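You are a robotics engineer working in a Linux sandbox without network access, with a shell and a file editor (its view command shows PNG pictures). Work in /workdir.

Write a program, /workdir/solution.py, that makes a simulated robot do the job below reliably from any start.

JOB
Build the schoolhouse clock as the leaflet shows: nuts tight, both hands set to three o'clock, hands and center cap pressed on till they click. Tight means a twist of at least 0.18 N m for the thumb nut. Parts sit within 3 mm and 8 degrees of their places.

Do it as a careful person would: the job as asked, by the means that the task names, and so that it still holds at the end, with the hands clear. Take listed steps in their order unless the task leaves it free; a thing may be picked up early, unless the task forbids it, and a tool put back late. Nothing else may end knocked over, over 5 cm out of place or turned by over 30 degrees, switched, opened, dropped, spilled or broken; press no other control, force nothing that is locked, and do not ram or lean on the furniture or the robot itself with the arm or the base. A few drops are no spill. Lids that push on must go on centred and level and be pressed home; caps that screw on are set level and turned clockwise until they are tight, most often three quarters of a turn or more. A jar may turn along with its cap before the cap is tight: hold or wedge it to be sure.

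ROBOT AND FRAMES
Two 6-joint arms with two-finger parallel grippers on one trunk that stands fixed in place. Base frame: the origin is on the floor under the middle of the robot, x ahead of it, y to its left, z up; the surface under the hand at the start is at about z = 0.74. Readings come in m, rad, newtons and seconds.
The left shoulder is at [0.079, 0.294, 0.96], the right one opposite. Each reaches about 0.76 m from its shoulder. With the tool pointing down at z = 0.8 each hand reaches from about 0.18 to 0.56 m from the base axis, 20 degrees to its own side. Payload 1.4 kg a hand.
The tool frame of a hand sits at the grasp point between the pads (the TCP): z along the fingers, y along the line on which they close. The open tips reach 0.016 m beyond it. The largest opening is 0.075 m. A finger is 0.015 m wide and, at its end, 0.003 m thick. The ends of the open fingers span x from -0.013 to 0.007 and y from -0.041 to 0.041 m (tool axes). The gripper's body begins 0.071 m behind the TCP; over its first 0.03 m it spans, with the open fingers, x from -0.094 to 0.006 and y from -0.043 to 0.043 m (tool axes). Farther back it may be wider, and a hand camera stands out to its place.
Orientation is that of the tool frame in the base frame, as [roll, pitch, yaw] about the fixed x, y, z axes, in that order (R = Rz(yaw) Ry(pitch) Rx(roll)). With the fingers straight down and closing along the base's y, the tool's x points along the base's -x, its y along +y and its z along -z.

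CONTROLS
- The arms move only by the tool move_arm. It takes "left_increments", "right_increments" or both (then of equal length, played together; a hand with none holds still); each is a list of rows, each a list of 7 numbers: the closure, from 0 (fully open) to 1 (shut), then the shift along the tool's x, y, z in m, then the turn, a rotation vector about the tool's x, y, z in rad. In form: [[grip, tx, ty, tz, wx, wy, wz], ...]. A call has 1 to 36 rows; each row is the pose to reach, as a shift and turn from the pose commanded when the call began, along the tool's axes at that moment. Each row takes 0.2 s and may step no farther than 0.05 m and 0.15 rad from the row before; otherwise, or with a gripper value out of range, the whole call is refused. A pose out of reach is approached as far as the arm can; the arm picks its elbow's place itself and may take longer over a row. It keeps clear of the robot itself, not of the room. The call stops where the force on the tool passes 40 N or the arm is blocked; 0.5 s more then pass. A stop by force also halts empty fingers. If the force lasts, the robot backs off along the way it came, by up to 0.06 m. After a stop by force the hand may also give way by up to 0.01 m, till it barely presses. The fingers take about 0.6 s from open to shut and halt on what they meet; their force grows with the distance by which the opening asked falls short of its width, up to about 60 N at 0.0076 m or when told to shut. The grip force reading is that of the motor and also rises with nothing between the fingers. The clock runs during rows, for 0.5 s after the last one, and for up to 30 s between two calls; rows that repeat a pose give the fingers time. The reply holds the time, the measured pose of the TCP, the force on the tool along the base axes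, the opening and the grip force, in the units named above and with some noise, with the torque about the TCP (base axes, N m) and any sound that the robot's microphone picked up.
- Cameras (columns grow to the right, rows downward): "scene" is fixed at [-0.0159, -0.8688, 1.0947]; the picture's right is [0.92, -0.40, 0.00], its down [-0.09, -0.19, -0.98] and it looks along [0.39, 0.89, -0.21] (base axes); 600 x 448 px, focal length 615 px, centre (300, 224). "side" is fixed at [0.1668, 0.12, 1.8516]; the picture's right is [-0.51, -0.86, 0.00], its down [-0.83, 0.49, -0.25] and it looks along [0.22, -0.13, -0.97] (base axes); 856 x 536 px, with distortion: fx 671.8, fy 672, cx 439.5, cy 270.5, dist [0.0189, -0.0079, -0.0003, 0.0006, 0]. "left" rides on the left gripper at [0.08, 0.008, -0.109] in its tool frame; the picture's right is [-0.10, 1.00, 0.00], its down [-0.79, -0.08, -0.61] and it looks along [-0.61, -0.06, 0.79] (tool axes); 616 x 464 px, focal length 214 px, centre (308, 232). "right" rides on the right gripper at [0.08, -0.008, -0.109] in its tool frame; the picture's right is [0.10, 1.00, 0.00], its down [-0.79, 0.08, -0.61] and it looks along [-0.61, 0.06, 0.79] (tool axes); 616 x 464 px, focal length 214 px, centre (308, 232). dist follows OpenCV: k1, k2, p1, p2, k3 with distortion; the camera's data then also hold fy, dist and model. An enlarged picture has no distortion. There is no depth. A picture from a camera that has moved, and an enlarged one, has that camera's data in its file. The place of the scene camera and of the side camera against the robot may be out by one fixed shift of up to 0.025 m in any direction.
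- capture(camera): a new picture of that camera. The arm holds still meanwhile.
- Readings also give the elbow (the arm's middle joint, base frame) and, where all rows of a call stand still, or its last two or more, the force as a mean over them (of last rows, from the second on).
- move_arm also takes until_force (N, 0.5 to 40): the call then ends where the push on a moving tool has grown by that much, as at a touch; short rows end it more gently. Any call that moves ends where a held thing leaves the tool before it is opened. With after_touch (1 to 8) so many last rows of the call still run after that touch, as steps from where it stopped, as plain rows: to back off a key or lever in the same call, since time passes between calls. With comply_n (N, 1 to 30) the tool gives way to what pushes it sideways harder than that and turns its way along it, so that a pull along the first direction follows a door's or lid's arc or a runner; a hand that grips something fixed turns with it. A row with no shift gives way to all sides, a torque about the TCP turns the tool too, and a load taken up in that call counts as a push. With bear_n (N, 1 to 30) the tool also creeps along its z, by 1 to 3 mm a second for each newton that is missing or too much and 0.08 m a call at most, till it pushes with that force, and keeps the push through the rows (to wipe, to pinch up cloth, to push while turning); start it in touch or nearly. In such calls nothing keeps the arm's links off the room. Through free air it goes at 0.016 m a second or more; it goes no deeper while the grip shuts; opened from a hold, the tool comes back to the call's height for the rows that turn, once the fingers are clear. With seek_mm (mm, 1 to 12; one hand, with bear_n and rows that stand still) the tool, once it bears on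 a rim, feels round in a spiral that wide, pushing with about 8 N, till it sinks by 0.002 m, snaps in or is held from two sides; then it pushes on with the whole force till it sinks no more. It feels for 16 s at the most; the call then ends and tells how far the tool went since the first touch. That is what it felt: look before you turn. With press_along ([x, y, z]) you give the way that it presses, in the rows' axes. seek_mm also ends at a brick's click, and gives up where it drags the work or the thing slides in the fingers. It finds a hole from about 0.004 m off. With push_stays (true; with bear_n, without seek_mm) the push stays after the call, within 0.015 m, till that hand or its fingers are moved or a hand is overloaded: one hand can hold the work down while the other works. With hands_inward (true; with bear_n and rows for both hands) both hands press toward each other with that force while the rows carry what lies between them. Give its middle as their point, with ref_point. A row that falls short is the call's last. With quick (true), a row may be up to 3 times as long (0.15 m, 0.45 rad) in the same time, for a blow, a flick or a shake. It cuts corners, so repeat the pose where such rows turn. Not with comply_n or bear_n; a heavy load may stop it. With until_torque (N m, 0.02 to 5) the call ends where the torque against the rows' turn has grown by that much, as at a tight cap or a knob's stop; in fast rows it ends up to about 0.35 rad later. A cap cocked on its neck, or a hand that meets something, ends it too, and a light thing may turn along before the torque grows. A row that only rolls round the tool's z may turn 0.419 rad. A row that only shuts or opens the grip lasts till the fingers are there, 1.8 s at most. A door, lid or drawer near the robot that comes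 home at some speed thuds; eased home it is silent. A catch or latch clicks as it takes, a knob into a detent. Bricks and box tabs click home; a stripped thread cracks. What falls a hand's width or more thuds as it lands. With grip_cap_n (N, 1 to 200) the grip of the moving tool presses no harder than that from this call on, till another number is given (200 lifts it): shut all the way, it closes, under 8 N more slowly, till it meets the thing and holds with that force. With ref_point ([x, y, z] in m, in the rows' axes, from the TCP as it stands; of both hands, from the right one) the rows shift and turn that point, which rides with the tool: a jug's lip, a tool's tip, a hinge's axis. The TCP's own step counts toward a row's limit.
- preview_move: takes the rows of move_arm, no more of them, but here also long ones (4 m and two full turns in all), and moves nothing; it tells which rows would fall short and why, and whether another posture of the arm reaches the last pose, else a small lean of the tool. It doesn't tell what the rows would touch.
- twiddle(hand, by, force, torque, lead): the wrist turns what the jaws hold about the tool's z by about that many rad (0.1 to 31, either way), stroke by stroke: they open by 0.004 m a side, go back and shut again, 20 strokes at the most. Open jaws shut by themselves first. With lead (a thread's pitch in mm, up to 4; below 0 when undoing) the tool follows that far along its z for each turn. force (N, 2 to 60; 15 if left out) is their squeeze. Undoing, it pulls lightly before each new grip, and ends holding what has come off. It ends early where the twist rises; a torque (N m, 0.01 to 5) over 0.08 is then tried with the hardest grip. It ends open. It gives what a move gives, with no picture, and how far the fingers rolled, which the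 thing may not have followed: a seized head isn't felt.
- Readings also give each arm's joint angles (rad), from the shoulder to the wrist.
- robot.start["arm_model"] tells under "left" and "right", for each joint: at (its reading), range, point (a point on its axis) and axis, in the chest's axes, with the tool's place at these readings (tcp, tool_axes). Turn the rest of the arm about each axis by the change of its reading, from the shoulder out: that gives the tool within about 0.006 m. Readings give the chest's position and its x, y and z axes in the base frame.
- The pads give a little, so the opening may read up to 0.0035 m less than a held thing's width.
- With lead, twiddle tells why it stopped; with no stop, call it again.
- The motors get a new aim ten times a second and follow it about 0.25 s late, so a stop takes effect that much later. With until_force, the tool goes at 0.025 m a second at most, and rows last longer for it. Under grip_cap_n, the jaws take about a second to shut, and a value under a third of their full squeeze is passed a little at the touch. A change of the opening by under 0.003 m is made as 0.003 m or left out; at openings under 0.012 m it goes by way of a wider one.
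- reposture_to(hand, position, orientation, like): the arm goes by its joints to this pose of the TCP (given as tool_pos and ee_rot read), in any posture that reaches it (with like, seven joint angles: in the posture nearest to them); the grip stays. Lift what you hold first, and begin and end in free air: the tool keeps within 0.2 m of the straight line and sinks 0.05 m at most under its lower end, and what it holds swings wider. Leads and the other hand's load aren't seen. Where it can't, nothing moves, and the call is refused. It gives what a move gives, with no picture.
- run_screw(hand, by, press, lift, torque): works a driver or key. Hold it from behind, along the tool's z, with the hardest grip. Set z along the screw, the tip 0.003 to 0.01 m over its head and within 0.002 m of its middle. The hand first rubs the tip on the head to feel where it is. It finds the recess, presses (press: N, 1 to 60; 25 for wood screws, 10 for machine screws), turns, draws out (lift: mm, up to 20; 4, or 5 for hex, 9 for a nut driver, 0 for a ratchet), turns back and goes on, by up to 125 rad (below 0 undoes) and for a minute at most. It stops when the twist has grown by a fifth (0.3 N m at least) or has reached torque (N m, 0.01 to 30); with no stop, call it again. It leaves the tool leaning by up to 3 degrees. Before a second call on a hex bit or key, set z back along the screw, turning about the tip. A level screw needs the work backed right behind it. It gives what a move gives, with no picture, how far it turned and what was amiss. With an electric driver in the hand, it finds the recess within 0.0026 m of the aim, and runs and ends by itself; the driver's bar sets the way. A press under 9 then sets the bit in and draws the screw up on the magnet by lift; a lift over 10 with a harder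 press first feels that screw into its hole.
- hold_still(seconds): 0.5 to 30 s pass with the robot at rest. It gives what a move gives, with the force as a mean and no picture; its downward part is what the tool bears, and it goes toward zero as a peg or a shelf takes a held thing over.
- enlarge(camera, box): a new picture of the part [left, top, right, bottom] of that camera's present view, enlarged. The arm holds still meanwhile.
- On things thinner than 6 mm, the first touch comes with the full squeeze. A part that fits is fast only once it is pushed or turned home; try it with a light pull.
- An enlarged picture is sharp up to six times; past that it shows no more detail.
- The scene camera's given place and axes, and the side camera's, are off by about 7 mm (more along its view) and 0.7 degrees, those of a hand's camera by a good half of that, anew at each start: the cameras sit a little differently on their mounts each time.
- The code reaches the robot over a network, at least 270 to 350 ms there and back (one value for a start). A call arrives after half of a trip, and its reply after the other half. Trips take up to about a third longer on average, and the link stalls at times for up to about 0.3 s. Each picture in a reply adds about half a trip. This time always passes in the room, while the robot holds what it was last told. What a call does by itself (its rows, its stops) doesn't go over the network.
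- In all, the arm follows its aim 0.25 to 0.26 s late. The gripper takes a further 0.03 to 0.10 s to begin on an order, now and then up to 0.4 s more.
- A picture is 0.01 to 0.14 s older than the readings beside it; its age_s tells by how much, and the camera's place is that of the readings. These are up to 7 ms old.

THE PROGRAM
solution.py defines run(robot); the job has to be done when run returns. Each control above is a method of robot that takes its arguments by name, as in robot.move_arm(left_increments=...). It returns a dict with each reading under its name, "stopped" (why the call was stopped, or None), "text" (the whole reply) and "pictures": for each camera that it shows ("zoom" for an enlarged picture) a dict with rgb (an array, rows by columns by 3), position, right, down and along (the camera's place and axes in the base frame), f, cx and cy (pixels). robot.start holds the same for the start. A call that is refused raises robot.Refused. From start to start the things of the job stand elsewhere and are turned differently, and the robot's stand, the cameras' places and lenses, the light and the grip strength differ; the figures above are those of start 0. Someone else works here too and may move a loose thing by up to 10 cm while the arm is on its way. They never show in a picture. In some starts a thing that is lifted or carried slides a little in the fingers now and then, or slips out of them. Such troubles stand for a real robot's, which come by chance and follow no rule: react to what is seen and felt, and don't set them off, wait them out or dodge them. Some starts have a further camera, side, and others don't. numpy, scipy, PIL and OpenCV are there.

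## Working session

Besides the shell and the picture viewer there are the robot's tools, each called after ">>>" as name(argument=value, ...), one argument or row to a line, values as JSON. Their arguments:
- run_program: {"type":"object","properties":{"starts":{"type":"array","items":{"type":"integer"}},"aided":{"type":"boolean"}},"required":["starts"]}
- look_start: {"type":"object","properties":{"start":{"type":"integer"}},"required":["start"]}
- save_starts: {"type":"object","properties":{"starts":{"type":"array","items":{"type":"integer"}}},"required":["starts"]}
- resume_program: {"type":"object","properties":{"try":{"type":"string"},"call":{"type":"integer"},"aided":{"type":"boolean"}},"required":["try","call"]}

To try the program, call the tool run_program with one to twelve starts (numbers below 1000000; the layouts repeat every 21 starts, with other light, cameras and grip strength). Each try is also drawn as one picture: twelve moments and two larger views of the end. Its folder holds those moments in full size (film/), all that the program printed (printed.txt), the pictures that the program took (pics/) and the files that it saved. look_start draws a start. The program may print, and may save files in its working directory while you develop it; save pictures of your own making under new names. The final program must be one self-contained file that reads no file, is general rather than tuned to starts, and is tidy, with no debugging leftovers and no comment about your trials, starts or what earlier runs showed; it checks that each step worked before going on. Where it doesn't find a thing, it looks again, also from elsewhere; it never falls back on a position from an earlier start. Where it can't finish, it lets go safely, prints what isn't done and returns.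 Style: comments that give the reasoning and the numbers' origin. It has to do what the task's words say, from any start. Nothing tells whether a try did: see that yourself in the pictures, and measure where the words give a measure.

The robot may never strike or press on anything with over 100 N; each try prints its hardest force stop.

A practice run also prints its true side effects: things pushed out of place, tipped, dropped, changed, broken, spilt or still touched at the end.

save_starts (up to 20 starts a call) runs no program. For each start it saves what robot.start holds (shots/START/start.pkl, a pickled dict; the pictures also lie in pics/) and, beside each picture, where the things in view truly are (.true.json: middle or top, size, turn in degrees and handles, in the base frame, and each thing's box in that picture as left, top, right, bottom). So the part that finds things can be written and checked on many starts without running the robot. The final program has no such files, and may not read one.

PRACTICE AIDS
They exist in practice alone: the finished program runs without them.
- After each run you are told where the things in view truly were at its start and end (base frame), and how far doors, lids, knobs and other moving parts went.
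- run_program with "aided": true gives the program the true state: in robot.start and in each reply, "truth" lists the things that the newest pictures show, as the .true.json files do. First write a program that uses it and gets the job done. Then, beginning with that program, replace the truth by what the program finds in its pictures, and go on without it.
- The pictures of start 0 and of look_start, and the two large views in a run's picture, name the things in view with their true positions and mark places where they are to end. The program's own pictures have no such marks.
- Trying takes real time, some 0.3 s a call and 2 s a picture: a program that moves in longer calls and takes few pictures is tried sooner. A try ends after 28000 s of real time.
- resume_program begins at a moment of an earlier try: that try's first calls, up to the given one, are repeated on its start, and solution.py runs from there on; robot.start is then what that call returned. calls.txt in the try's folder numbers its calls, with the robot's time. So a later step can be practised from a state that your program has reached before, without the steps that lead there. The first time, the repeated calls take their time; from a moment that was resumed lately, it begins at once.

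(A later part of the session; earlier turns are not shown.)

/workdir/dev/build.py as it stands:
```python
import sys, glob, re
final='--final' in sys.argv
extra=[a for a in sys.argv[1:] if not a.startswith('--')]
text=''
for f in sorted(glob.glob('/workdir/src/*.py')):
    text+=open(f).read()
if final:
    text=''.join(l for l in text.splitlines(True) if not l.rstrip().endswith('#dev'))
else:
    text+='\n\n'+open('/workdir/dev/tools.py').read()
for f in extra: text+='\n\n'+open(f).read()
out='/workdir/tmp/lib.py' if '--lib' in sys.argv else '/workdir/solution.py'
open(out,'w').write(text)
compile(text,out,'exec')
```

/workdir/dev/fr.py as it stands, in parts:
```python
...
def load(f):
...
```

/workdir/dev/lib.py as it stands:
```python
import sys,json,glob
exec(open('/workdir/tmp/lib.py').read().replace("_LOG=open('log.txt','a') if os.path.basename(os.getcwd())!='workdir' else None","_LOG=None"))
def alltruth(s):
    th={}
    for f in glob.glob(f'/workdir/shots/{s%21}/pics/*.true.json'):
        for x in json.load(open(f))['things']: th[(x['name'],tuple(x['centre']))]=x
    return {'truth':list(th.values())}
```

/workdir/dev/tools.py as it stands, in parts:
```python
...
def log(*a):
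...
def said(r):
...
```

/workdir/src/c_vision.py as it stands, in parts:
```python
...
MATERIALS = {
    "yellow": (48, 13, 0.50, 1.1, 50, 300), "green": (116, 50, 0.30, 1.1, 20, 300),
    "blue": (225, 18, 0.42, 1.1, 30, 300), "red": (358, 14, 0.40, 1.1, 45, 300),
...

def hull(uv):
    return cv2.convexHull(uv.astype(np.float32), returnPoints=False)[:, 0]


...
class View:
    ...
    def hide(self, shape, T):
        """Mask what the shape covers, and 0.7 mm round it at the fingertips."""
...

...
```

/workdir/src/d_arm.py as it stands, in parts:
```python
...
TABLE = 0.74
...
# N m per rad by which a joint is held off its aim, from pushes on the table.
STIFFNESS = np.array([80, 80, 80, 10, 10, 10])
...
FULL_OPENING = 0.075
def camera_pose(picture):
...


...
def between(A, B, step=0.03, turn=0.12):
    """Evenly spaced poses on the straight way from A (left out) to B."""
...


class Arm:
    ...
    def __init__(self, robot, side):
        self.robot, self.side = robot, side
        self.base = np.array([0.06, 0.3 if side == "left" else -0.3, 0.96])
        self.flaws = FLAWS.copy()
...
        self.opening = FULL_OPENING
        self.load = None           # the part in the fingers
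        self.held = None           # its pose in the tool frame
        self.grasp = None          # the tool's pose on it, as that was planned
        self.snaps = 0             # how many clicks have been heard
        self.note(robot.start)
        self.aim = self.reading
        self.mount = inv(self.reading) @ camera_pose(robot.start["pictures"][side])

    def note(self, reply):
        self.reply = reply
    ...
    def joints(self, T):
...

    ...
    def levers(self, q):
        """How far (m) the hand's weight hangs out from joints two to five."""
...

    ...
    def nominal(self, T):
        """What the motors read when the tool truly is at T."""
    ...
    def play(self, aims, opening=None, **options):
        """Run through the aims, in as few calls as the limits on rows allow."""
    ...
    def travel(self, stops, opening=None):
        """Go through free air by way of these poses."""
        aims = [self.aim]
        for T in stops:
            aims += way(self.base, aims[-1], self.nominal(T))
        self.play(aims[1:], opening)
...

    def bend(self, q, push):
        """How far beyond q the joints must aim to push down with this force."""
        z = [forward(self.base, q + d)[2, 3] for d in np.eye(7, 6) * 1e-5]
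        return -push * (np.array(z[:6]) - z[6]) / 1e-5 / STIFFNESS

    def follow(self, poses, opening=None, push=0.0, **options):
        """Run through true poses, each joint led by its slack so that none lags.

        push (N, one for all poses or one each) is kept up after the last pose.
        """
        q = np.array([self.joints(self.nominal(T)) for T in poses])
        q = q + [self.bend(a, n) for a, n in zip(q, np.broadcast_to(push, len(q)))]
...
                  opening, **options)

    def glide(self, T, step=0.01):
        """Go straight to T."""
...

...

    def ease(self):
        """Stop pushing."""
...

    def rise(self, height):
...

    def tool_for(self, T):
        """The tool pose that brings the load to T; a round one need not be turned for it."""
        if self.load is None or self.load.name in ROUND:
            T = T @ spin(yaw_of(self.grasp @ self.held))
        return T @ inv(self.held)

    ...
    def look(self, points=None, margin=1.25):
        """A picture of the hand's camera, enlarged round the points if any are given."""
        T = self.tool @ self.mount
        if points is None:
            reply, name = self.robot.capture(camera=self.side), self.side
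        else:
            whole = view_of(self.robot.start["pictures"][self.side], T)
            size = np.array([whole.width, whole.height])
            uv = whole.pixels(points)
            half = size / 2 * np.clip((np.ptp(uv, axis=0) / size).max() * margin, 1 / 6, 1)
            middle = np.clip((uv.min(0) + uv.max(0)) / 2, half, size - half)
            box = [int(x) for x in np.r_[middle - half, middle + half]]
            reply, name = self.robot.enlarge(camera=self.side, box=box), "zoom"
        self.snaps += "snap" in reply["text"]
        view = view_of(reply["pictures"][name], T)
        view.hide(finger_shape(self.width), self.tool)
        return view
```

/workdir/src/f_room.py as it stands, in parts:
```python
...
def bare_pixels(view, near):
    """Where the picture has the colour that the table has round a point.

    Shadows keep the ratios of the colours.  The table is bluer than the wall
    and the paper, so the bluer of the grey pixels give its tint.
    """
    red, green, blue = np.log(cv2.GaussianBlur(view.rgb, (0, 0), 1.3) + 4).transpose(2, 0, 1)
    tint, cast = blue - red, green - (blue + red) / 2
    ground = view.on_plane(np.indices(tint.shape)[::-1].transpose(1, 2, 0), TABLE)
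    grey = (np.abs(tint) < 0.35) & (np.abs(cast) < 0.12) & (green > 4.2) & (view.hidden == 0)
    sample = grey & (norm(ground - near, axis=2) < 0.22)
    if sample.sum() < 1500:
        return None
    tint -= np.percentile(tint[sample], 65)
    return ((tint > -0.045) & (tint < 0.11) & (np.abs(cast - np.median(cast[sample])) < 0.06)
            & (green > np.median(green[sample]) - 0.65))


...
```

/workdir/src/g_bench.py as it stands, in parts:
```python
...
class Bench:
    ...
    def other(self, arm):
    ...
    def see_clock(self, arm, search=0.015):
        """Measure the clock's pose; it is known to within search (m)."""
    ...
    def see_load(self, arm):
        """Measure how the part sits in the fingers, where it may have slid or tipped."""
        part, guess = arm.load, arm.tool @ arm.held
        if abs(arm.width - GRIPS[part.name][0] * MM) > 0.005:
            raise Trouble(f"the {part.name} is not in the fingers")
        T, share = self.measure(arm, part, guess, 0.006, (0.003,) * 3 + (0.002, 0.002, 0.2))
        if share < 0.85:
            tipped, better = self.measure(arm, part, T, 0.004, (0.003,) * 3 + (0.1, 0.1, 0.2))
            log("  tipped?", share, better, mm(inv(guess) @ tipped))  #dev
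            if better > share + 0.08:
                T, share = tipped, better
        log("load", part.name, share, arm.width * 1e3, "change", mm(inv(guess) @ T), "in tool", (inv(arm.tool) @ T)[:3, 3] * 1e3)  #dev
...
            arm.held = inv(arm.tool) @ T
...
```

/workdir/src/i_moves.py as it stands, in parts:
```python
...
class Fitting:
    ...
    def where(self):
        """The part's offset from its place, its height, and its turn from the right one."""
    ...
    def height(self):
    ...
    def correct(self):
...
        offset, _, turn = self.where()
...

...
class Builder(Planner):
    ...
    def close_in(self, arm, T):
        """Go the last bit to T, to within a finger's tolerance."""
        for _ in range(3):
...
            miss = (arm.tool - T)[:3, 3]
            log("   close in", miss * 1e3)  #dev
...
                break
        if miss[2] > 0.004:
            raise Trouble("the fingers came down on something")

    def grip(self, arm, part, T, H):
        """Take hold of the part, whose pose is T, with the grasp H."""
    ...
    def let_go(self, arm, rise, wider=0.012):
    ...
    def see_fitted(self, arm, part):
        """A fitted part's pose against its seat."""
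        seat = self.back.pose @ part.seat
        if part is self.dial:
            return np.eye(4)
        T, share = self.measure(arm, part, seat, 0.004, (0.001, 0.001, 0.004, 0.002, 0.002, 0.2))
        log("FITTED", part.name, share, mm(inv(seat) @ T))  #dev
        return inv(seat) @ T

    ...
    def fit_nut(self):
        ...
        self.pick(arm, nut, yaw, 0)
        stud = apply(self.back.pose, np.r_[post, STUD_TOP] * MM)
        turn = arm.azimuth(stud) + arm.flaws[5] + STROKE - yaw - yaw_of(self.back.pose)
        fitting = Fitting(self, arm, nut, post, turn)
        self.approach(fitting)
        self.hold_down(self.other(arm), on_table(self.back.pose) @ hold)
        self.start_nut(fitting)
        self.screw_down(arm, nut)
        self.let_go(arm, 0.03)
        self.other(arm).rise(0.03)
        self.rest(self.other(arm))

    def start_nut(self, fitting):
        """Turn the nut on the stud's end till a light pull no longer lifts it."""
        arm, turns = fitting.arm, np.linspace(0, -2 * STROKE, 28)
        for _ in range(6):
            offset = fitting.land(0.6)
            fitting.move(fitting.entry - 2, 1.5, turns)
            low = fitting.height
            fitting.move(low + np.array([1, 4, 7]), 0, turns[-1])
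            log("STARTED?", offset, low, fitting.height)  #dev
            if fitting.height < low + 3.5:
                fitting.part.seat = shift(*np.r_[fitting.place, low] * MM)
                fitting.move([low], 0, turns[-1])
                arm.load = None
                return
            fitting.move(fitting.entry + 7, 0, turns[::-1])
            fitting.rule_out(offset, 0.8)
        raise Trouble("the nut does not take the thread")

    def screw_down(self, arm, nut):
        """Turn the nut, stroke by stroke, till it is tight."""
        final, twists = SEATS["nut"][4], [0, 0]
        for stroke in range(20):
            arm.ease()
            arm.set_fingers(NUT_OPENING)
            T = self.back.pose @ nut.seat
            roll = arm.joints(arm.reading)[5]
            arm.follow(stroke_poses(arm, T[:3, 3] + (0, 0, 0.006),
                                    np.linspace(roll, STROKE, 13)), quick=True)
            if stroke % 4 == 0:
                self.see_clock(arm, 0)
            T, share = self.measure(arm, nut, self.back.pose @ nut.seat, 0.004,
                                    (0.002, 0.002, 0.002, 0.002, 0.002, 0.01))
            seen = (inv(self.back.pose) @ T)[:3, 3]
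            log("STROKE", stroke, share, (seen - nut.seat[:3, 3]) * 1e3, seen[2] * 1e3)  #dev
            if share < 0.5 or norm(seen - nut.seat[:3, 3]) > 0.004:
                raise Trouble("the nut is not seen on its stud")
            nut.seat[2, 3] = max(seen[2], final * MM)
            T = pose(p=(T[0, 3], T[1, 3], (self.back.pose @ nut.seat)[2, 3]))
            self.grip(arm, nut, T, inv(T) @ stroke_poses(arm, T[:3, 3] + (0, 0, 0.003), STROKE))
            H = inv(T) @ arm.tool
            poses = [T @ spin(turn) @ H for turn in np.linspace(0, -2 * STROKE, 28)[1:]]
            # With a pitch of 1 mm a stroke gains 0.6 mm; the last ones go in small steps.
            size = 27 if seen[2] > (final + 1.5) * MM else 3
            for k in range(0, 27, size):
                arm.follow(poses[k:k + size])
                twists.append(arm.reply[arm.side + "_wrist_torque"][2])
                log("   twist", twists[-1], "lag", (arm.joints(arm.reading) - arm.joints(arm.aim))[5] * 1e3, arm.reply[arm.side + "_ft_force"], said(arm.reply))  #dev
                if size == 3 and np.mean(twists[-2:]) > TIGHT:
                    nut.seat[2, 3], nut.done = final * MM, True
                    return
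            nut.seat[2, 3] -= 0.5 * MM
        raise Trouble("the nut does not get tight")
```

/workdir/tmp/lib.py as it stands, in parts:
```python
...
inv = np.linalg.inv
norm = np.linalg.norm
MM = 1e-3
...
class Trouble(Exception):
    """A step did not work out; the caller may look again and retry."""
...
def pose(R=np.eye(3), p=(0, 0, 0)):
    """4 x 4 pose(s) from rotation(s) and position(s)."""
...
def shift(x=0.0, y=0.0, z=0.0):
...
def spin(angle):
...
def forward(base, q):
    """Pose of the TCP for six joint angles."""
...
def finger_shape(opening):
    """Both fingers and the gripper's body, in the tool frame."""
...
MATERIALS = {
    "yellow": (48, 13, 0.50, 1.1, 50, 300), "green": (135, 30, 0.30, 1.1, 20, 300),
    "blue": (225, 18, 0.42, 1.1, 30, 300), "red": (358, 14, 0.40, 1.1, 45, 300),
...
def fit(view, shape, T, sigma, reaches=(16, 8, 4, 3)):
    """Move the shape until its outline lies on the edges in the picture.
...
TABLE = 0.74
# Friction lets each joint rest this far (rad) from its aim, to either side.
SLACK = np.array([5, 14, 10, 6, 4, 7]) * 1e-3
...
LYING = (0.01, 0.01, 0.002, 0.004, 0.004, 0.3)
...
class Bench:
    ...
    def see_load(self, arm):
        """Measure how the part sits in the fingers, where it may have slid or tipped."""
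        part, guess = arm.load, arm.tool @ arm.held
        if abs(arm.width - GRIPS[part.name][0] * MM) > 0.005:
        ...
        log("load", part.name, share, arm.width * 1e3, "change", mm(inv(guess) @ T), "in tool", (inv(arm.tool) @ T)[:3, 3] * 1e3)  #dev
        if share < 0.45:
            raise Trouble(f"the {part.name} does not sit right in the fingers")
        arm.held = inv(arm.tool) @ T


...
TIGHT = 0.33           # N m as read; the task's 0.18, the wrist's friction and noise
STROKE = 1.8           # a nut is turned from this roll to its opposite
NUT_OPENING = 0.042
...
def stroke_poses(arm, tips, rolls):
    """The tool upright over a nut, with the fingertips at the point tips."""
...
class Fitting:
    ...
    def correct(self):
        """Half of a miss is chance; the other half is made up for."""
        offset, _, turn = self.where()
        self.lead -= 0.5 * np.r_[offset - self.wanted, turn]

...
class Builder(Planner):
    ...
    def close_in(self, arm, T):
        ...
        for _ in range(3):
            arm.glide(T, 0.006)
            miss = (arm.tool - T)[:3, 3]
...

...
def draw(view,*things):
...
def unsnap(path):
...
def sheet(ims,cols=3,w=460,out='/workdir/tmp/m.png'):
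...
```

```bash
cd /workdir
cat > dev/sub.py <<'E'
def sub(f,a,b):
    f='/workdir/'+(f if '/' in f else 'src/'+f); s=open(f).read(); assert s.count(a)==1,(f,a[:60],s.count(a)); open(f,'w').write(s.replace(a,b))
def cut(f,a,z,b):
    """replace from the start of a up to (not including) z"""
    f='/workdir/'+(f if '/' in f else 'src/'+f); s=open(f).read(); assert s.count(a)==1,(f,a[:60],s.count(a)); i=s.index(a); j=s.index(z,i+1) if z else len(s); open(f,'w').write(s[:i]+b+s[j:])
E
PYTHONPATH=dev python3 - <<'E'
from sub import *
cut('d_arm.py','# Friction lets each joint','# N m per rad','''# Friction makes each joint trail its aim by this much (rad), as small moves to
# and fro show; the shoulder's grows by 0.028 for each metre of the hand's lever.
SLACK = np.array([5, 4, 8, 6.5, 3.5, 6.5]) * 1e-3
''')
sub('d_arm.py','''        self.opening = FULL_OPENING
''','''        self.sag = np.zeros(6)     # by how much the joints rest short of their aim here
        self.opening = FULL_OPENING
''')
cut('d_arm.py','        self.play(aims[1:], opening)','    def bend(','''        self.play(aims[1:], opening)
        self.sag = np.zeros(6)

''')
cut('d_arm.py','        steps = np.diff(q, axis=0','    def tool_for(','''        steps = np.diff(q, axis=0, prepend=[self.joints(self.reading)])
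        slack = SLACK + (0, 0.028 * self.levers(q[-1])[0], 0, 0, 0, 0)
        lead = slack * np.tanh(steps / (0.3 * max(0.1, 1 / len(q)) * slack))
        self.play([forward(self.base, a + self.sag) for a in np.vstack([q + lead, q[-1:]])],
                  opening, **options)

    def glide(self, T, step=0.01):
        """Go straight to T."""
        self.follow(between(self.tool, T, step))

    def settle(self, T, step=0.01):
        """Glide through free air; half of the miss is taken for sag, the rest for chance."""
        self.glide(T, step)
        self.sag = self.sag + 0.5 * (self.joints(self.nominal(T)) - self.joints(self.reading))

    def ease(self):
        """Stop pushing."""
        self.play(between(self.aim, self.reading, 0.012))

    def rise(self, height):
        self.glide(shift(z=height) @ self.tool, 0.012)

''')
sub('c_vision.py','"green": (135, 30, 0.30','"green": (116, 50, 0.30')
cut('i_moves.py','            arm.glide(T, 0.006)','        if miss[2] > 0.004','''            arm.settle(T, 0.006)
            miss = (arm.tool - T)[:3, 3]
            log("   close in", miss * 1e3)  #dev
            if norm(miss) < 0.002:
                break
''')
sub('i_moves.py','''        """Half of a miss is chance; the other half is made up for."""
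        offset, _, turn = self.where()
        self.lead -= 0.5 * np.r_[offset - self.wanted, turn]''','''        """Most of a miss is chance, so only a part of it is made up for."""
        offset, _, turn = self.where()
        self.lead -= 0.35 * np.r_[offset - self.wanted, turn]''')
sub('g_bench.py','''        if share < 0.45:
            raise Trouble(f"the {part.name} does not sit right in the fingers")
        arm.held = inv(arm.tool) @ T''','''        if share > 0.55:
            arm.held = inv(arm.tool) @ T
        return share > 0.55''')
E
python3 dev/build.py
```

```text
(no output)
```

>>> run_program(
  starts=[3,12],
)

```text
start 3: the program ran to its end; ended at 412 s after 252 calls; force stops 0; side effects: clock dial is still touched; picture: runs/029_start3/film.png
truly, at the start (base frame, m): clock back middle [0.445, 0.134, 0.77], turned 0.0 degrees; minute gear middle [0.61, 0.045, 0.763], turned -128.0 degrees; double gear middle [0.557, -0.025, 0.747], turned 71.0 degrees; hour gear middle [0.537, -0.128, 0.755], turned -82.0 degrees; clock dial middle [0.591, 0.338, 0.746], turned -98.0 degrees; thumb nut middle [0.579, 0.106, 0.745], turned -43.0 degrees; thumb nut middle [0.453, -0.031, 0.745], turned -159.0 degrees; thumb nut middle [0.432, -0.105, 0.745], turned 120.0 degrees; short hour hand middle [0.665, -0.118, 0.744], turned -131.0 degrees; long minute hand middle [0.376, 0.344, 0.744], turned -29.0 degrees; center cap middle [0.582, 0.21, 0.745], turned 62.0 degrees; top bar middle [0.4, -0.5, 0.748], turned -90.0 degrees; red bead middle [0.415, -0.348, 0.748], turned -90.0 degrees; yellow bead middle [0.415, -0.282, 0.748], turned -90.0 degrees; middle beam middle [0.465, -0.5, 0.746], turned -90.0 degrees; green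 bead middle [0.481, -0.348, 0.748], turned -90.0 degrees
truly, at the end (base frame, m): clock back middle [0.417, 0.118, 0.77], turned -45.0 degrees; minute gear middle [0.402, 0.104, 0.771], turned -131.0 degrees; double gear middle [0.424, 0.081, 0.755], turned 68.0 degrees; hour gear middle [0.402, 0.103, 0.77], turned 5.0 degrees; clock dial middle [0.416, 0.118, 0.77], turned -45.0 degrees; thumb nut middle [0.579, 0.106, 0.745], turned -43.0 degrees; thumb nut middle [0.461, 0.163, 0.777], turned -39.0 degrees; thumb nut middle [0.432, -0.105, 0.745], turned 120.0 degrees; short hour hand middle [0.665, -0.118, 0.744], turned -131.0 degrees; long minute hand middle [0.376, 0.344, 0.744], turned -29.0 degrees; center cap middle [0.582, 0.21, 0.745], turned 62.0 degrees; blue bead middle [0.415, -0.216, 0.748], turned -90.0 degrees; yellow bead middle [0.481, -0.216, 0.748], turned -90.0 degrees; leaflet middle [0.825, 0.151, 0.873], turned -90.0 degrees; red bead middle [0.547, -0.216, 0.748], turned -90.0 degrees; yellow bead middle [0.415, -0.282, 0.748], turned -90.0 degrees
Not done: the nut is not seen on its stud

start 12: the program ran to its end; ended at 294 s after 197 calls; force stops 0; side effects: none; picture: runs/029_start12/film.png
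truly, at the start (base frame, m): clock back middle [0.46, 0.066, 0.77], turned 85.0 degrees; minute gear middle [0.31, 0.107, 0.763], turned 84.0 degrees; double gear middle [0.26, 0.011, 0.747], turned 131.0 degrees; hour gear middle [0.527, -0.179, 0.755], turned -43.0 degrees; clock dial middle [0.403, 0.308, 0.746], turned 20.0 degrees; thumb nut middle [0.342, -0.076, 0.745], turned 39.0 degrees; thumb nut middle [0.564, -0.07, 0.745], turned 64.0 degrees; thumb nut middle [0.377, -0.19, 0.745], turned 69.0 degrees; short hour hand middle [0.284, -0.204, 0.744], turned 65.0 degrees; long minute hand middle [0.244, 0.332, 0.744], turned 4.0 degrees; center cap middle [0.507, -0.267, 0.745], turned 36.0 degrees; blue bead middle [0.315, -0.266, 0.748], turned -90.0 degrees; yellow bead middle [0.381, -0.266, 0.748], turned -90.0 degrees; red bead middle [0.447, -0.266, 0.748], turned -90.0 degrees; yellow bead middle [0.315, -0.332, 0.748], turned -90.0 degrees; blue bead middle [0.381, -0.332, 0.748], turned -90.0 degrees
truly, at the end (base frame, m): clock back middle [0.401, 0.083, 0.77], turned 7.0 degrees; minute gear middle [0.403, 0.062, 0.771], turned 84.0 degrees; double gear middle [0.435, 0.066, 0.755], turned 162.0 degrees; hour gear middle [0.403, 0.062, 0.77], turned 0.0 degrees; clock dial middle [0.403, 0.308, 0.746], turned 20.0 degrees; thumb nut middle [0.342, -0.076, 0.745], turned 39.0 degrees; thumb nut middle [0.564, -0.07, 0.745], turned 64.0 degrees; thumb nut middle [0.377, -0.19, 0.745], turned 69.0 degrees; short hour hand middle [0.284, -0.204, 0.744], turned 65.0 degrees; long minute hand middle [0.244, 0.332, 0.744], turned 4.0 degrees; center cap middle [0.507, -0.267, 0.745], turned 36.0 degrees; yellow bead middle [0.315, -0.332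, 0.748], turned -90.0 degrees; blue bead middle [0.315, -0.266, 0.748], turned -90.0 degrees; red bead middle [0.315, -0.398, 0.748], turned -90.0 degrees; blue bead middle [0.381, -0.332, 0.748], turned -90.0 degrees; yellow bead middle [0.381, -0.266, 0.748], turned -90.0 degrees
Not done: the dial is not where it was
```

```bash
cd /workdir; cat > dev/lg.sh <<'E'
#!/bin/bash
# lg.sh RUN FROM [N] : log from a marker on, without routine lines
sed -n "/$2/,\$p" /workdir/runs/$1*/log.txt | grep -v -e ' go ' -e tipped | tr -s ' ' | cut -c1-130 | head -${3:-200}
E
chmod +x dev/lg.sh; dev/lg.sh 029_start3 '===== 1' | grep -v -e 'close in' -e locate; echo; dev/lg.sh 029_start12 '===== 3'
```

```text
 161.0 ===== 1 calls 109 cpu 5.72
 161.0 PLAN double gear pick 0.13 seat 0.17 direct 1.06 staged inf
 161.0 PICK double gear left 5.5 0.55
 174.5 grip double gear 13.2
 175.9 load double gear 0.944 13.2 change [ 0.79 -1.09 -0.05 -0.22 0.17 0.07] in tool [ 9.64 -0.17 23.35]
 180.2 clock 0.911 [388.61 103.37 741.58 -0.42 0.02 -42.85]
 180.2 load double gear 0.936 13.2 change [-0.05 0.03 0.03 -0.04 0.07 -0.09] in tool [ 9.66 -0.18 23.3 ]
 183.9 at [ 2.76 -0.56] 54.2 0 push 0 [-0.3, -0.1, 0.2] 
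 185.5 at [2.64 0.33] 42 0 push 0 [-1.5, 1.1, -0.6] 
 187.1 at [ 5.37 -0.14] 31.1 0 push 0 [0.7, -0.3, -0.9] 
 188.7 at [-1.29 -0.37] 27.6 0 push 0 [2.2, -2.0, -1.0] 
 188.7 clock 0.898 [387.72 103.89 741.92 -0.36 0.06 -42.96]
 188.7 load double gear 0.787 13.2 change [ 0.06 -0.05 -0.04 -0.01 -0.02 11.97] in tool [ 9.62 -0.17 23.37]
 192.8 at [-1.29 -1.11] 19.7 0 push 2 [1.0, -0.2, 0.5] 
 192.8 CAUGHT double gear 1 [-1.29 -1.11] in tool [ 1.1 -1.11]
 194.4 at [-0.37 -0.9 ] 12.6 0 push 0 [-0.1, 0.5, -0.2] 
 195.8 at [-3.55 -2.21] 7.97 0 push 2 [0.3, -0.6, 3.4] 
 200.0 clock 0.914 [384.31 104.61 741.47 -0.38 0.07 -43.75]
 200.0 FITTED double gear 0.784 [-0.26 -0.18 0. -0.05 -0.03 0.43]
 200.0 ===== 2 calls 138 cpu 6.75
 200.0 PLAN hour gear pick 0.0601 seat 0.063 direct 0.671 staged inf
 200.0 PICK hour gear right 0.262 0.4
 216.1 grip hour gear 19.7
 217.5 load hour gear 0.881 19.7 change [ 0.68 0.03 0.47 -0.12 0.07 -0.3 ] in tool [ 6.81 0.01 24.79]
 224.1 clock 0.935 [385.73 108.68 741.5 -0.04 0.4 -43.09]
 224.1 load hour gear 0.915 19.7 change [ 0.04 0.05 0.17 0.09 -0.04 -1.96] in tool [ 6.7 0.06 24.65]
 227.8 at [ 0.85 -1.27] 59.9 0 push 0 [-1.5, -1.9, -0.3] 
 229.4 at [ 0.05 -0.18] 49.1 0 push 0 [2.6, 2.3, 0.0] 
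 229.4 clock 0.926 [386.68 108.42 742.69 0.05 0.51 -43.24]
 229.4 load hour gear 0.904 19.7 change [ 0.05 0.01 -0.03 0.06 -0.04 -0.03] in tool [ 6.67 0.07 24.7 ]
 232.9 at [-1.26 0.46] 45.5 0 push 2 [4.3, 4.7, 4.1] 
 235.3 at [ 0.11 -0.34] 45.3 0 push 2 [-1.0, -0.6, 2.1] 
 237.8 at [ 0.33 -1.68] 34.8 0 push 2 [-3.9, -3.9, -0.3] 
 237.8 CAUGHT hour gear 3 [ 0.33 -1.68] in tool [1.05 1.29]
 239.7 at [ 0.13 -0.75] 22 0 push 0 [4.6, 5.0, -0.9] 
 241.3 at [-0.62 -1.38] 19 0 push 0 [-4.8, -4.6, 0.6] 
 242.7 at [ 0.82 -1.79] 14.1 0 push 2 [-0.3, 0.6, 2.0] 
 247.1 clock 0.949 [385.63 107.7 742.47 -0.02 0.49 -43.17]
 247.1 FITTED hour gear 0.709 [ 0.12 0.54 -0.41 -0.04 -0.04 -0.02]
 247.1 ===== 3 calls 167 cpu 7.64
 247.1 PLAN dial pick 0.0601 seat 0.241 direct 0.497 staged inf
 258.9 clock 0.941 [386.08 104.7 740.8 0.09 -0.32 -43.82]
 260.6 clock 0.941 [386.51 105.28 741.67 0.09 -0.35 -43.64]
 260.6 PICK dial left 1.05 0.2
 273.7 grip dial 49
 275.1 load dial 0.753 49 change [-0.24 -0.64 0.06 0.18 0.11 -0.16] in tool [ 4.48 -0.11 23.09]
 283.0 load dial 0.787 49 change [ 0.27 0.22 -0.11 0.1 0.07 -0.21] in tool [ 4.19 -0.24 23.26]
 286.9 at [-2.36 -0.34] 60.5 0.000842 push 0 [0.6, -0.7, -0.5] 
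 288.5 at [-0.62 -0.1 ] 47.4 0.000448 push 0 [0.6, 0.2, -1.2] 
 290.1 at [-0.43 -0.07] 39.5 -0.00291 push 0 [0.6, -0.4, -0.5] 
 290.1 load dial 0.75 49 change [-0.08 0.17 0.01 -0.01 -0. 0.1 ] in tool [ 4.08 -0.08 23.28]
 293.6 at [-2.29 -1.11] 27.4 -0.0032 push 2 [-1.3, -0.2, -0.1] 
 293.6 CAUGHT dial 1 [-2.29 -1.11] in tool [2.06 1.44]
 295.0 at [-2.11 -1.27] 23.9 -0.00354 push 2 [1.4, -0.9, 2.2] 
 299.2 clock 0.759 [384.87 106.93 741.45 0.22 -0.39 -43.69]
 299.2 ===== 4 calls 198 cpu 8.61
 299.2 NUT 0.516 32.1
 299.2 PLAN nut pick 0.0233 seat 0 direct 0.138 staged inf
 299.2 PICK nut left 3.67 0
 315.4 grip nut 24
 316.8 load nut 0.784 24 change [-0.61 -0.37 -0.79 0. -0.01 -0.58] in tool [-1.19 -0.04 20.92]
 330.4 clock 0.89 [384.97 107.42 740.04 0.1 -0.41 -43.6 ]
 330.4 load nut 0.663 24 change [ 0.04 0.01 0.06 0. -0.01 1.28] in tool [-1.15 -0.03 20.86]
 343.4 HOLD [ 2.71 5.81 -1.64 -1.1 0.84 0.14] [-1.3, -1.5, 18.5]
 345.1 at [-0.74 0.52] 39.5 0 push 0 [1.6, -0.9, 0.0] 
 345.1 clock 0.864 [384.87 107.41 740.49 0.24 -0.47 -43.8 ]
 345.1 load nut 0.697 24 change [-0.09 0.08 -0.07 -0. 0. 2.52] in tool [-1.18 -0.14 20.93]
 349.0 at [-0.18 -0.31] 33.5 0 push 2 [0.0, 1.0, 2.3] 
 355.8 at [-0.47 -1.29] 33.6 0 push 1.5 [1.7, -0.5, 3.0] 
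 357.4 at [-0.91 -1.59] 34.7 0 push 0 [1.0, 0.2, -2.9] 
 357.4 STARTED? [-0.18 -0.31] 33.6 34.7
 358.6 at [-0.5 -1. ] 34.3 0 push 0 [-0.9, 0.2, 0.2] 
 364.4 clock 0.87 [385.88 108.74 740.52 0.36 -0.54 -43.2 ]
 364.4 STROKE 0 0.537 [ 1.48 -1.41 1.12] 34.7
 367.8 grip nut 24.5
 374.4 twist 0.01 lag 6.67 [-0.2, 0.5, 1.2] 
 380.2 STROKE 1 0.642 [ 1.39 -1.24 0.14] 34.4
 383.6 grip nut 24.5
 390.2 twist 0.03 lag 9.67 [2.5, -1.3, 2.1] 
 396.1 STROKE 2 0.767 [ 1.04 -0.51 -1.62] 32.3
 399.0 grip nut 24.7
 405.6 twist 0 lag 7.91 [-1.5, 1.1, 2.2] 
 411.4 STROKE 3 0.474 [ 2.04 -1.96 3.08] 34.8

 274.3 ===== 3 calls 187 cpu 8.03
 274.3 PLAN dial pick 0.000489 seat 0.267 direct 0.268 staged inf
 284.9 clock 0.94 [394.62 64.03 740.54 -0.05 -0.12 7.79]
 286.6 clock 0.927 [394.48 63.79 741.37 -0.11 -0.29 7.8 ]
 286.6 PICK dial left 5.76 0
 291.1 locate dial 0.589 [399.26 294.13 740.43 0.04 0.13 20.75] moved [-0.74 -1.22 0.43]
 293.5 locate dial 0.532 [399.06 294.12 741.32 0.08 -0.04 20.74] moved [-0.2 -0.01 0.89]
```

```bash
cd /workdir; python3 dev/build.py --lib; cat > tmp/a.py <<'E'
exec(open('/workdir/dev/lib.py').read())
ims=[]
for p in ['029_start12/s029[13]*dial','029_start3/s0345*nut','029_start3/s0364*nut','029_start3/s0396*nut','029_start3/s0411*nut']:
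  for f in sorted(glob.glob('runs/'+p+'.pk'))[:2 if 'dial' in p else 1]:
    v,th=unsnap(f); ims.append((f[-25:],draw(v,*th)))
sheet(ims,3,560)
E
python3 tmp/a.py
```

```text
(no output)
```

View /workdir/tmp/m.png

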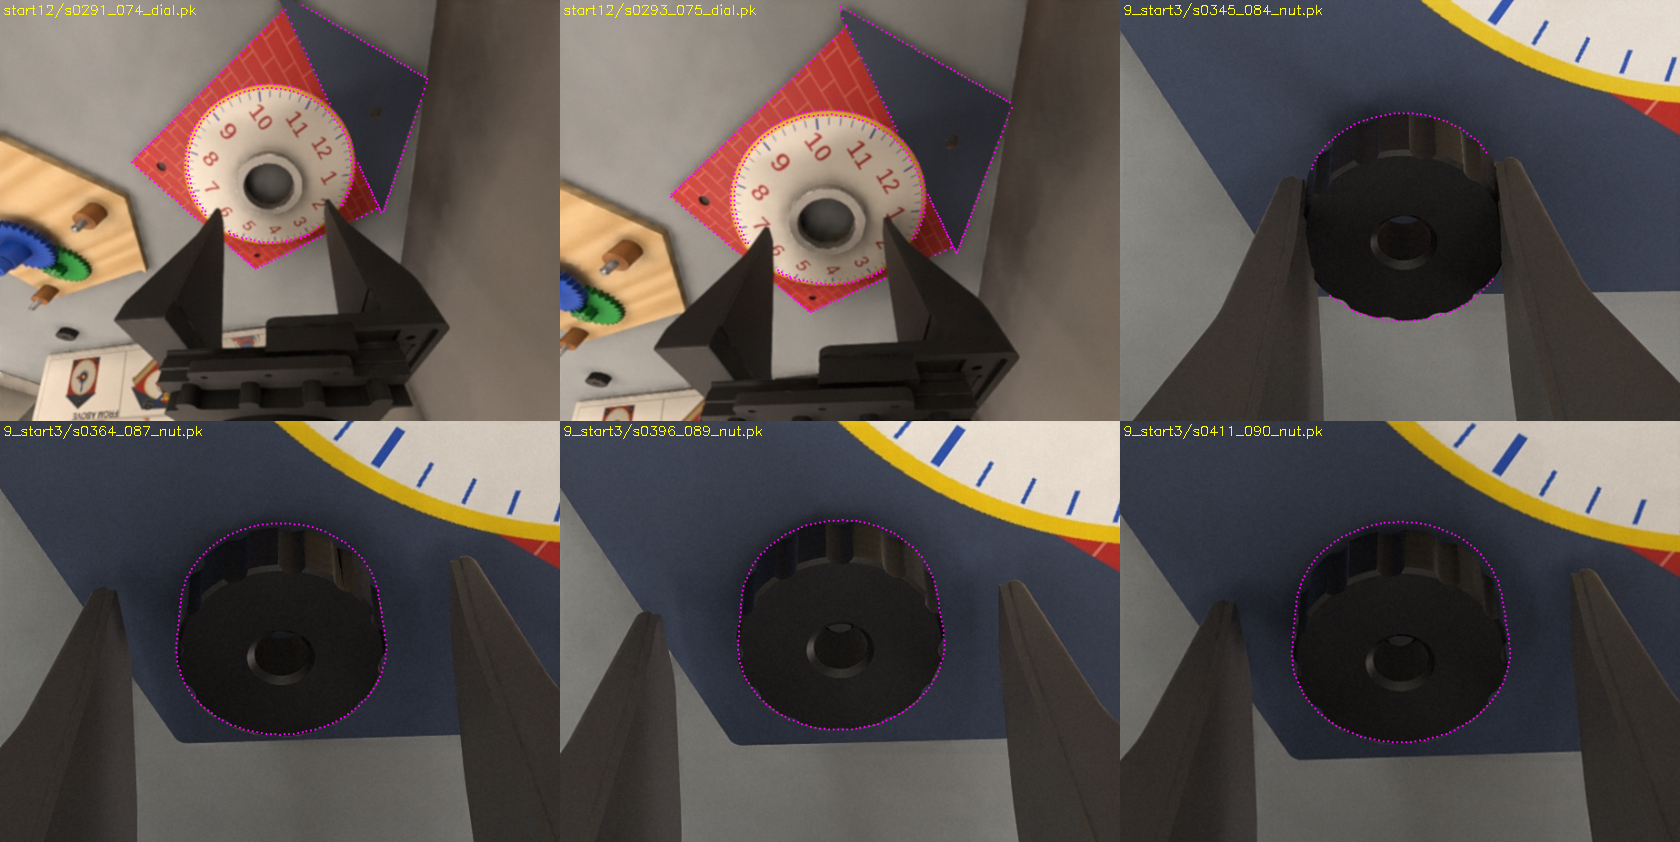

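```bash
cd /workdir; cat > tmp/a.py <<'E'
exec(open('/workdir/dev/lib.py').read())
def col(rgb):
    red, green, blue = np.log(cv2.GaussianBlur(np.float32(rgb), (0, 0), 1.3) + 4).transpose(2, 0, 1)
    tint, cast = blue - red, green - (blue + red) / 2
    grey = (np.abs(tint) < 0.45) & (np.abs(cast) < 0.15) & (green > 4.4)
    return np.percentile(tint[grey],65),np.median(cast[grey])
X=[]
for s in range(21):
    P=pickle.load(open(f'shots/{s}/start.pkl','rb'))['pictures']; X+= [col(P[c]['rgb']) for c in('left','right')]
X=np.array(X); print(X.mean(0),X.std(0),X.min(0),X.max(0))
for r in ('029_start3','029_start12','027_start0'):
    S=pickle.load(open(f'runs/{r}/cp-1.pkl','rb')); print(r,np.array([col(v[0]) for v in S['views']]).T, col(S['pictures']['left']['rgb']), col(S['pictures']['right']['rgb']))
v,th=unsnap(glob.glob('runs/029_start12/s0293*dial.pk')[0])
t,c=col(v.rgb); print(t,c, fit(v,*th[0],LYING,(4,3))[1])
v.rgb=v.rgb*np.float32(np.exp(np.array([t/2+c/3,-2*c/3,-t/2+c/3]))); print(fit(v,*th[0],LYING,(4,3))[1])
E
python3 tmp/a.py
```

```text
[0.03 0.02] [0.08 0.01] [-0.14 -0.02] [0.18 0.05]
029_start3 [[-0.12 -0.05 -0.05 -0.11  0.08  0.06  0.06  0.08]
 [ 0.01  0.01  0.01  0.01  0.05  0.05  0.05  0.05]] (np.float32(-0.052044302), np.float32(0.011528015)) (np.float32(0.081115246), np.float32(0.049736977))
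029_start12 [[-0.16 -0.13 -0.13 -0.14 -0.07 -0.11 -0.07 -0.07]
 [ 0.01  0.01  0.01  0.    0.02  0.02  0.02  0.02]] (np.float32(-0.12796426), np.float32(0.004644394)) (np.float32(-0.07062821), np.float32(0.01682806))
027_start0 [[-0.    0.02  0.03  0.    0.05  0.04  0.05  0.05]
 [ 0.    0.01  0.    0.    0.01  0.01  0.01  0.01]] (np.float32(0.03620109), np.float32(0.0021891594)) (np.float32(0.05505316), np.float32(0.012362957))
-0.11710882 0.0061807632 0.5182648401826484
0.7494305239179955
```

```bash
cd /workdir; PYTHONPATH=dev python3 - <<'E'
from sub import *
sub('c_vision.py','''def hull(uv):''','''def tints(rgb):
    """Logarithms of blue over red, of green over both, and of green; shade keeps the first two."""
    red, green, blue = np.log(cv2.GaussianBlur(np.float32(rgb), (0, 0), 1.3) + 4).transpose(2, 0, 1)
    return blue - red, green - (blue + red) / 2, green


def white_balance(rgb):
    """Gains that make the table, which fills most of this picture, a neutral grey."""
    tint, cast, level = tints(rgb)
    grey = (np.abs(tint) < 0.45) & (np.abs(cast) < 0.15) & (level > 4.4)
    if grey.mean() < 0.1:
        return np.ones(3, np.float32)
    tint, cast = np.percentile(tint[grey], 65) - 0.03, np.median(cast[grey]) - 0.015
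    return np.exp([tint / 2 + cast / 3, -2 * cast / 3, cast / 3 - tint / 2], dtype=np.float32)


def hull(uv):''')
sub('f_room.py','''    red, green, blue = np.log(cv2.GaussianBlur(view.rgb, (0, 0), 1.3) + 4).transpose(2, 0, 1)
    tint, cast = blue - red, green - (blue + red) / 2
''','''    tint, cast, green = tints(view.rgb)
''')
sub('d_arm.py','''        self.mount = inv(self.reading) @ camera_pose(robot.start["pictures"][side])
''','''        self.mount = inv(self.reading) @ camera_pose(robot.start["pictures"][side])
        self.balance = white_balance(robot.start["pictures"][side]["rgb"])
''')
sub('d_arm.py','''        view.hide(finger_shape(self.width), self.tool)''','''        view.rgb = view.rgb * self.balance
        view.hide(finger_shape(self.width), self.tool)''')
cut('i_moves.py','    def screw_down(',None,'''    def screw_down(self, arm, nut):
        """Turn the nut, stroke by stroke, till it is tight."""
        twists = [0]
        for stroke in range(18):           # it takes six turns, or eleven strokes
            arm.play([arm.reading], NUT_OPENING)
            rolls = np.linspace(arm.joints(arm.reading)[5], STROKE, 13)
            arm.follow(stroke_poses(arm, (self.back.pose @ nut.seat)[:3, 3] + (0, 0, 0.006), rolls),
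                       quick=True)
            if stroke % 4 == 0 or twists[-1] > 0.1:
                self.see_clock(arm, 0)
            # With the tips 4 mm over its seat, the fingers have the nut at any height.
            T = pose(p=(self.back.pose @ nut.seat)[:3, 3])
            self.grip(arm, nut, T, inv(T) @ stroke_poses(arm, T[:3, 3] + (0, 0, 0.004), STROKE))
            poses = [T @ spin(turn) @ inv(T) @ arm.tool
                     for turn in np.linspace(0, -2 * STROKE, 28)[1:]]
            while poses:
                # Once the nut is down, the twist grows by 0.02 N m with each row.
                rows = 3 if twists[-1] > 0.09 else 9 if stroke > 4 else 27
                arm.follow(poses[:rows])
                poses = poses[rows:]
                twists.append(arm.reply[arm.side + "_wrist_torque"][2])
                log("   twist", stroke, len(poses), twists[-1], "lag", (arm.joints(arm.reading) - arm.joints(arm.aim))[5] * 1e3, arm.reply[arm.side + "_ft_force"], said(arm.reply))  #dev
                if np.mean(twists[-2:]) > TIGHT or np.mean(twists[-8:]) > 0.8 * TIGHT:
                    nut.done = True
                    return
        raise Trouble("the nut does not get tight")
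''')
sub('i_moves.py','''fitting.part.seat = shift(*np.r_[fitting.place, low] * MM)''','''fitting.part.seat = shift(*np.r_[fitting.place, fitting.final] * MM)''')
sub('i_moves.py','''        self.let_go(arm, 0.03)
        self.other(arm).rise(0.03)''','''        self.let_go(arm, 0.03)
        self.see_clock(arm, 0)
        self.see_fitted(arm, nut)
        self.other(arm).rise(0.03)''')
sub('i_moves.py','(0.001, 0.001, 0.004, 0.002, 0.002, 0.2))','(0.0005, 0.0005, 0.004, 0.002, 0.002, 0.2))')
E
python3 dev/build.py
```

```text
(no output)
```

>>> run_program(
  starts=[3,12],
)

```text
start 3: the program ran to its end; ended at 289 s after 190 calls; force stops 0; side effects: clock dial is still touched; picture: runs/030_start3/film.png
truly, at the start (base frame, m): clock back middle [0.445, 0.134, 0.77], turned 0.0 degrees; minute gear middle [0.61, 0.045, 0.763], turned -128.0 degrees; double gear middle [0.557, -0.025, 0.747], turned 71.0 degrees; hour gear middle [0.537, -0.128, 0.755], turned -82.0 degrees; clock dial middle [0.591, 0.338, 0.746], turned -98.0 degrees; thumb nut middle [0.579, 0.106, 0.745], turned -43.0 degrees; thumb nut middle [0.453, -0.031, 0.745], turned -159.0 degrees; thumb nut middle [0.432, -0.105, 0.745], turned 120.0 degrees; short hour hand middle [0.665, -0.118, 0.744], turned -131.0 degrees; long minute hand middle [0.376, 0.344, 0.744], turned -29.0 degrees; center cap middle [0.582, 0.21, 0.745], turned 62.0 degrees; top bar middle [0.4, -0.5, 0.748], turned -90.0 degrees; red bead middle [0.415, -0.348, 0.748], turned -90.0 degrees; yellow bead middle [0.415, -0.282, 0.748], turned -90.0 degrees; middle beam middle [0.465, -0.5, 0.746], turned -90.0 degrees; green bead middle [0.481, -0.348, 0.748], turned -90.0 degrees
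truly, at the end (base frame, m): clock back middle [0.38, 0.1, 0.77], turned 75.0 degrees; minute gear middle [0.401, 0.095, 0.771], turned -150.0 degrees; double gear middle [0.409, 0.126, 0.755], turned 126.0 degrees; hour gear middle [0.401, 0.095, 0.77], turned -58.0 degrees; clock dial middle [0.587, 0.338, 0.759], turned -98.0 degrees; thumb nut middle [0.579, 0.106, 0.745], turned -43.0 degrees; thumb nut middle [0.453, -0.031, 0.745], turned -159.0 degrees; thumb nut middle [0.432, -0.105, 0.745], turned 120.0 degrees; short hour hand middle [0.665, -0.118, 0.744], turned -131.0 degrees; long minute hand middle [0.376, 0.344, 0.744], turned -29.0 degrees; center cap middle [0.582, 0.21, 0.745], turned 62.0 degrees; yellow bead middle [0.415, -0.282, 0.748], turned -90.0 degrees; leaflet middle [0.825, 0.151, 0.873], turned -90.0 degrees; red bead middle [0.415, -0.348, 0.748], turned -90.0 degrees; blue bead middle [0.415, -0.216, 0.748], turned -90.0 degrees; blue bead middle [0.481, -0.282, 0.748], turned -90.0 degrees
Not done: there is no clear way

start 12: the program ran to its end; ended at 880 s after 484 calls; force stops 0; side effects: clock dial is still touched; clock nut is still touched; picture: runs/030_start12/film.png
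truly, at the start (base frame, m): clock back middle [0.46, 0.066, 0.77], turned 85.0 degrees; minute gear middle [0.31, 0.107, 0.763], turned 84.0 degrees; double gear middle [0.26, 0.011, 0.747], turned 131.0 degrees; hour gear middle [0.527, -0.179, 0.755], turned -43.0 degrees; clock dial middle [0.403, 0.308, 0.746], turned 20.0 degrees; thumb nut middle [0.342, -0.076, 0.745], turned 39.0 degrees; thumb nut middle [0.564, -0.07, 0.745], turned 64.0 degrees; thumb nut middle [0.377, -0.19, 0.745], turned 69.0 degrees; short hour hand middle [0.284, -0.204, 0.744], turned 65.0 degrees; long minute hand middle [0.244, 0.332, 0.744], turned 4.0 degrees; center cap middle [0.507, -0.267, 0.745], turned 36.0 degrees; blue bead middle [0.315, -0.266, 0.748], turned -90.0 degrees; yellow bead middle [0.381, -0.266, 0.748], turned -90.0 degrees; red bead middle [0.447, -0.266, 0.748], turned -90.0 degrees; yellow bead middle [0.315, -0.332, 0.748], turned -90.0 degrees; blue bead middle [0.381, -0.332, 0.748], turned -90.0 degrees
truly, at the end (base frame, m): clock back middle [0.383, 0.064, 0.77], turned 84.0 degrees; minute gear middle [0.404, 0.062, 0.771], turned 166.0 degrees; double gear middle [0.407, 0.093, 0.755], turned -123.0 degrees; hour gear middle [0.404, 0.061, 0.77], turned 45.0 degrees; clock dial middle [0.384, 0.063, 0.77], turned 84.0 degrees; thumb nut middle [0.321, 0.07, 0.773], turned 65.0 degrees; thumb nut middle [0.465, 0.113, 0.796], turned -127.0 degrees; thumb nut middle [0.455, -0.001, 0.773], turned 118.0 degrees; short hour hand middle [0.284, -0.204, 0.744], turned 65.0 degrees; long minute hand middle [0.244, 0.332, 0.744], turned 4.0 degrees; center cap middle [0.507, -0.267, 0.745], turned 36.0 degrees; leaflet middle [0.718, 0.038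, 0.873], turned -91.0 degrees; blue bead middle [0.315, -0.266, 0.748], turned -90.0 degrees; yellow bead middle [0.381, -0.266, 0.748], turned -90.0 degrees; red bead middle [0.447, -0.266, 0.748], turned -90.0 degrees; yellow bead middle [0.315, -0.332, 0.748], turned -90.0 degrees
Not done: the right arm fell short
```

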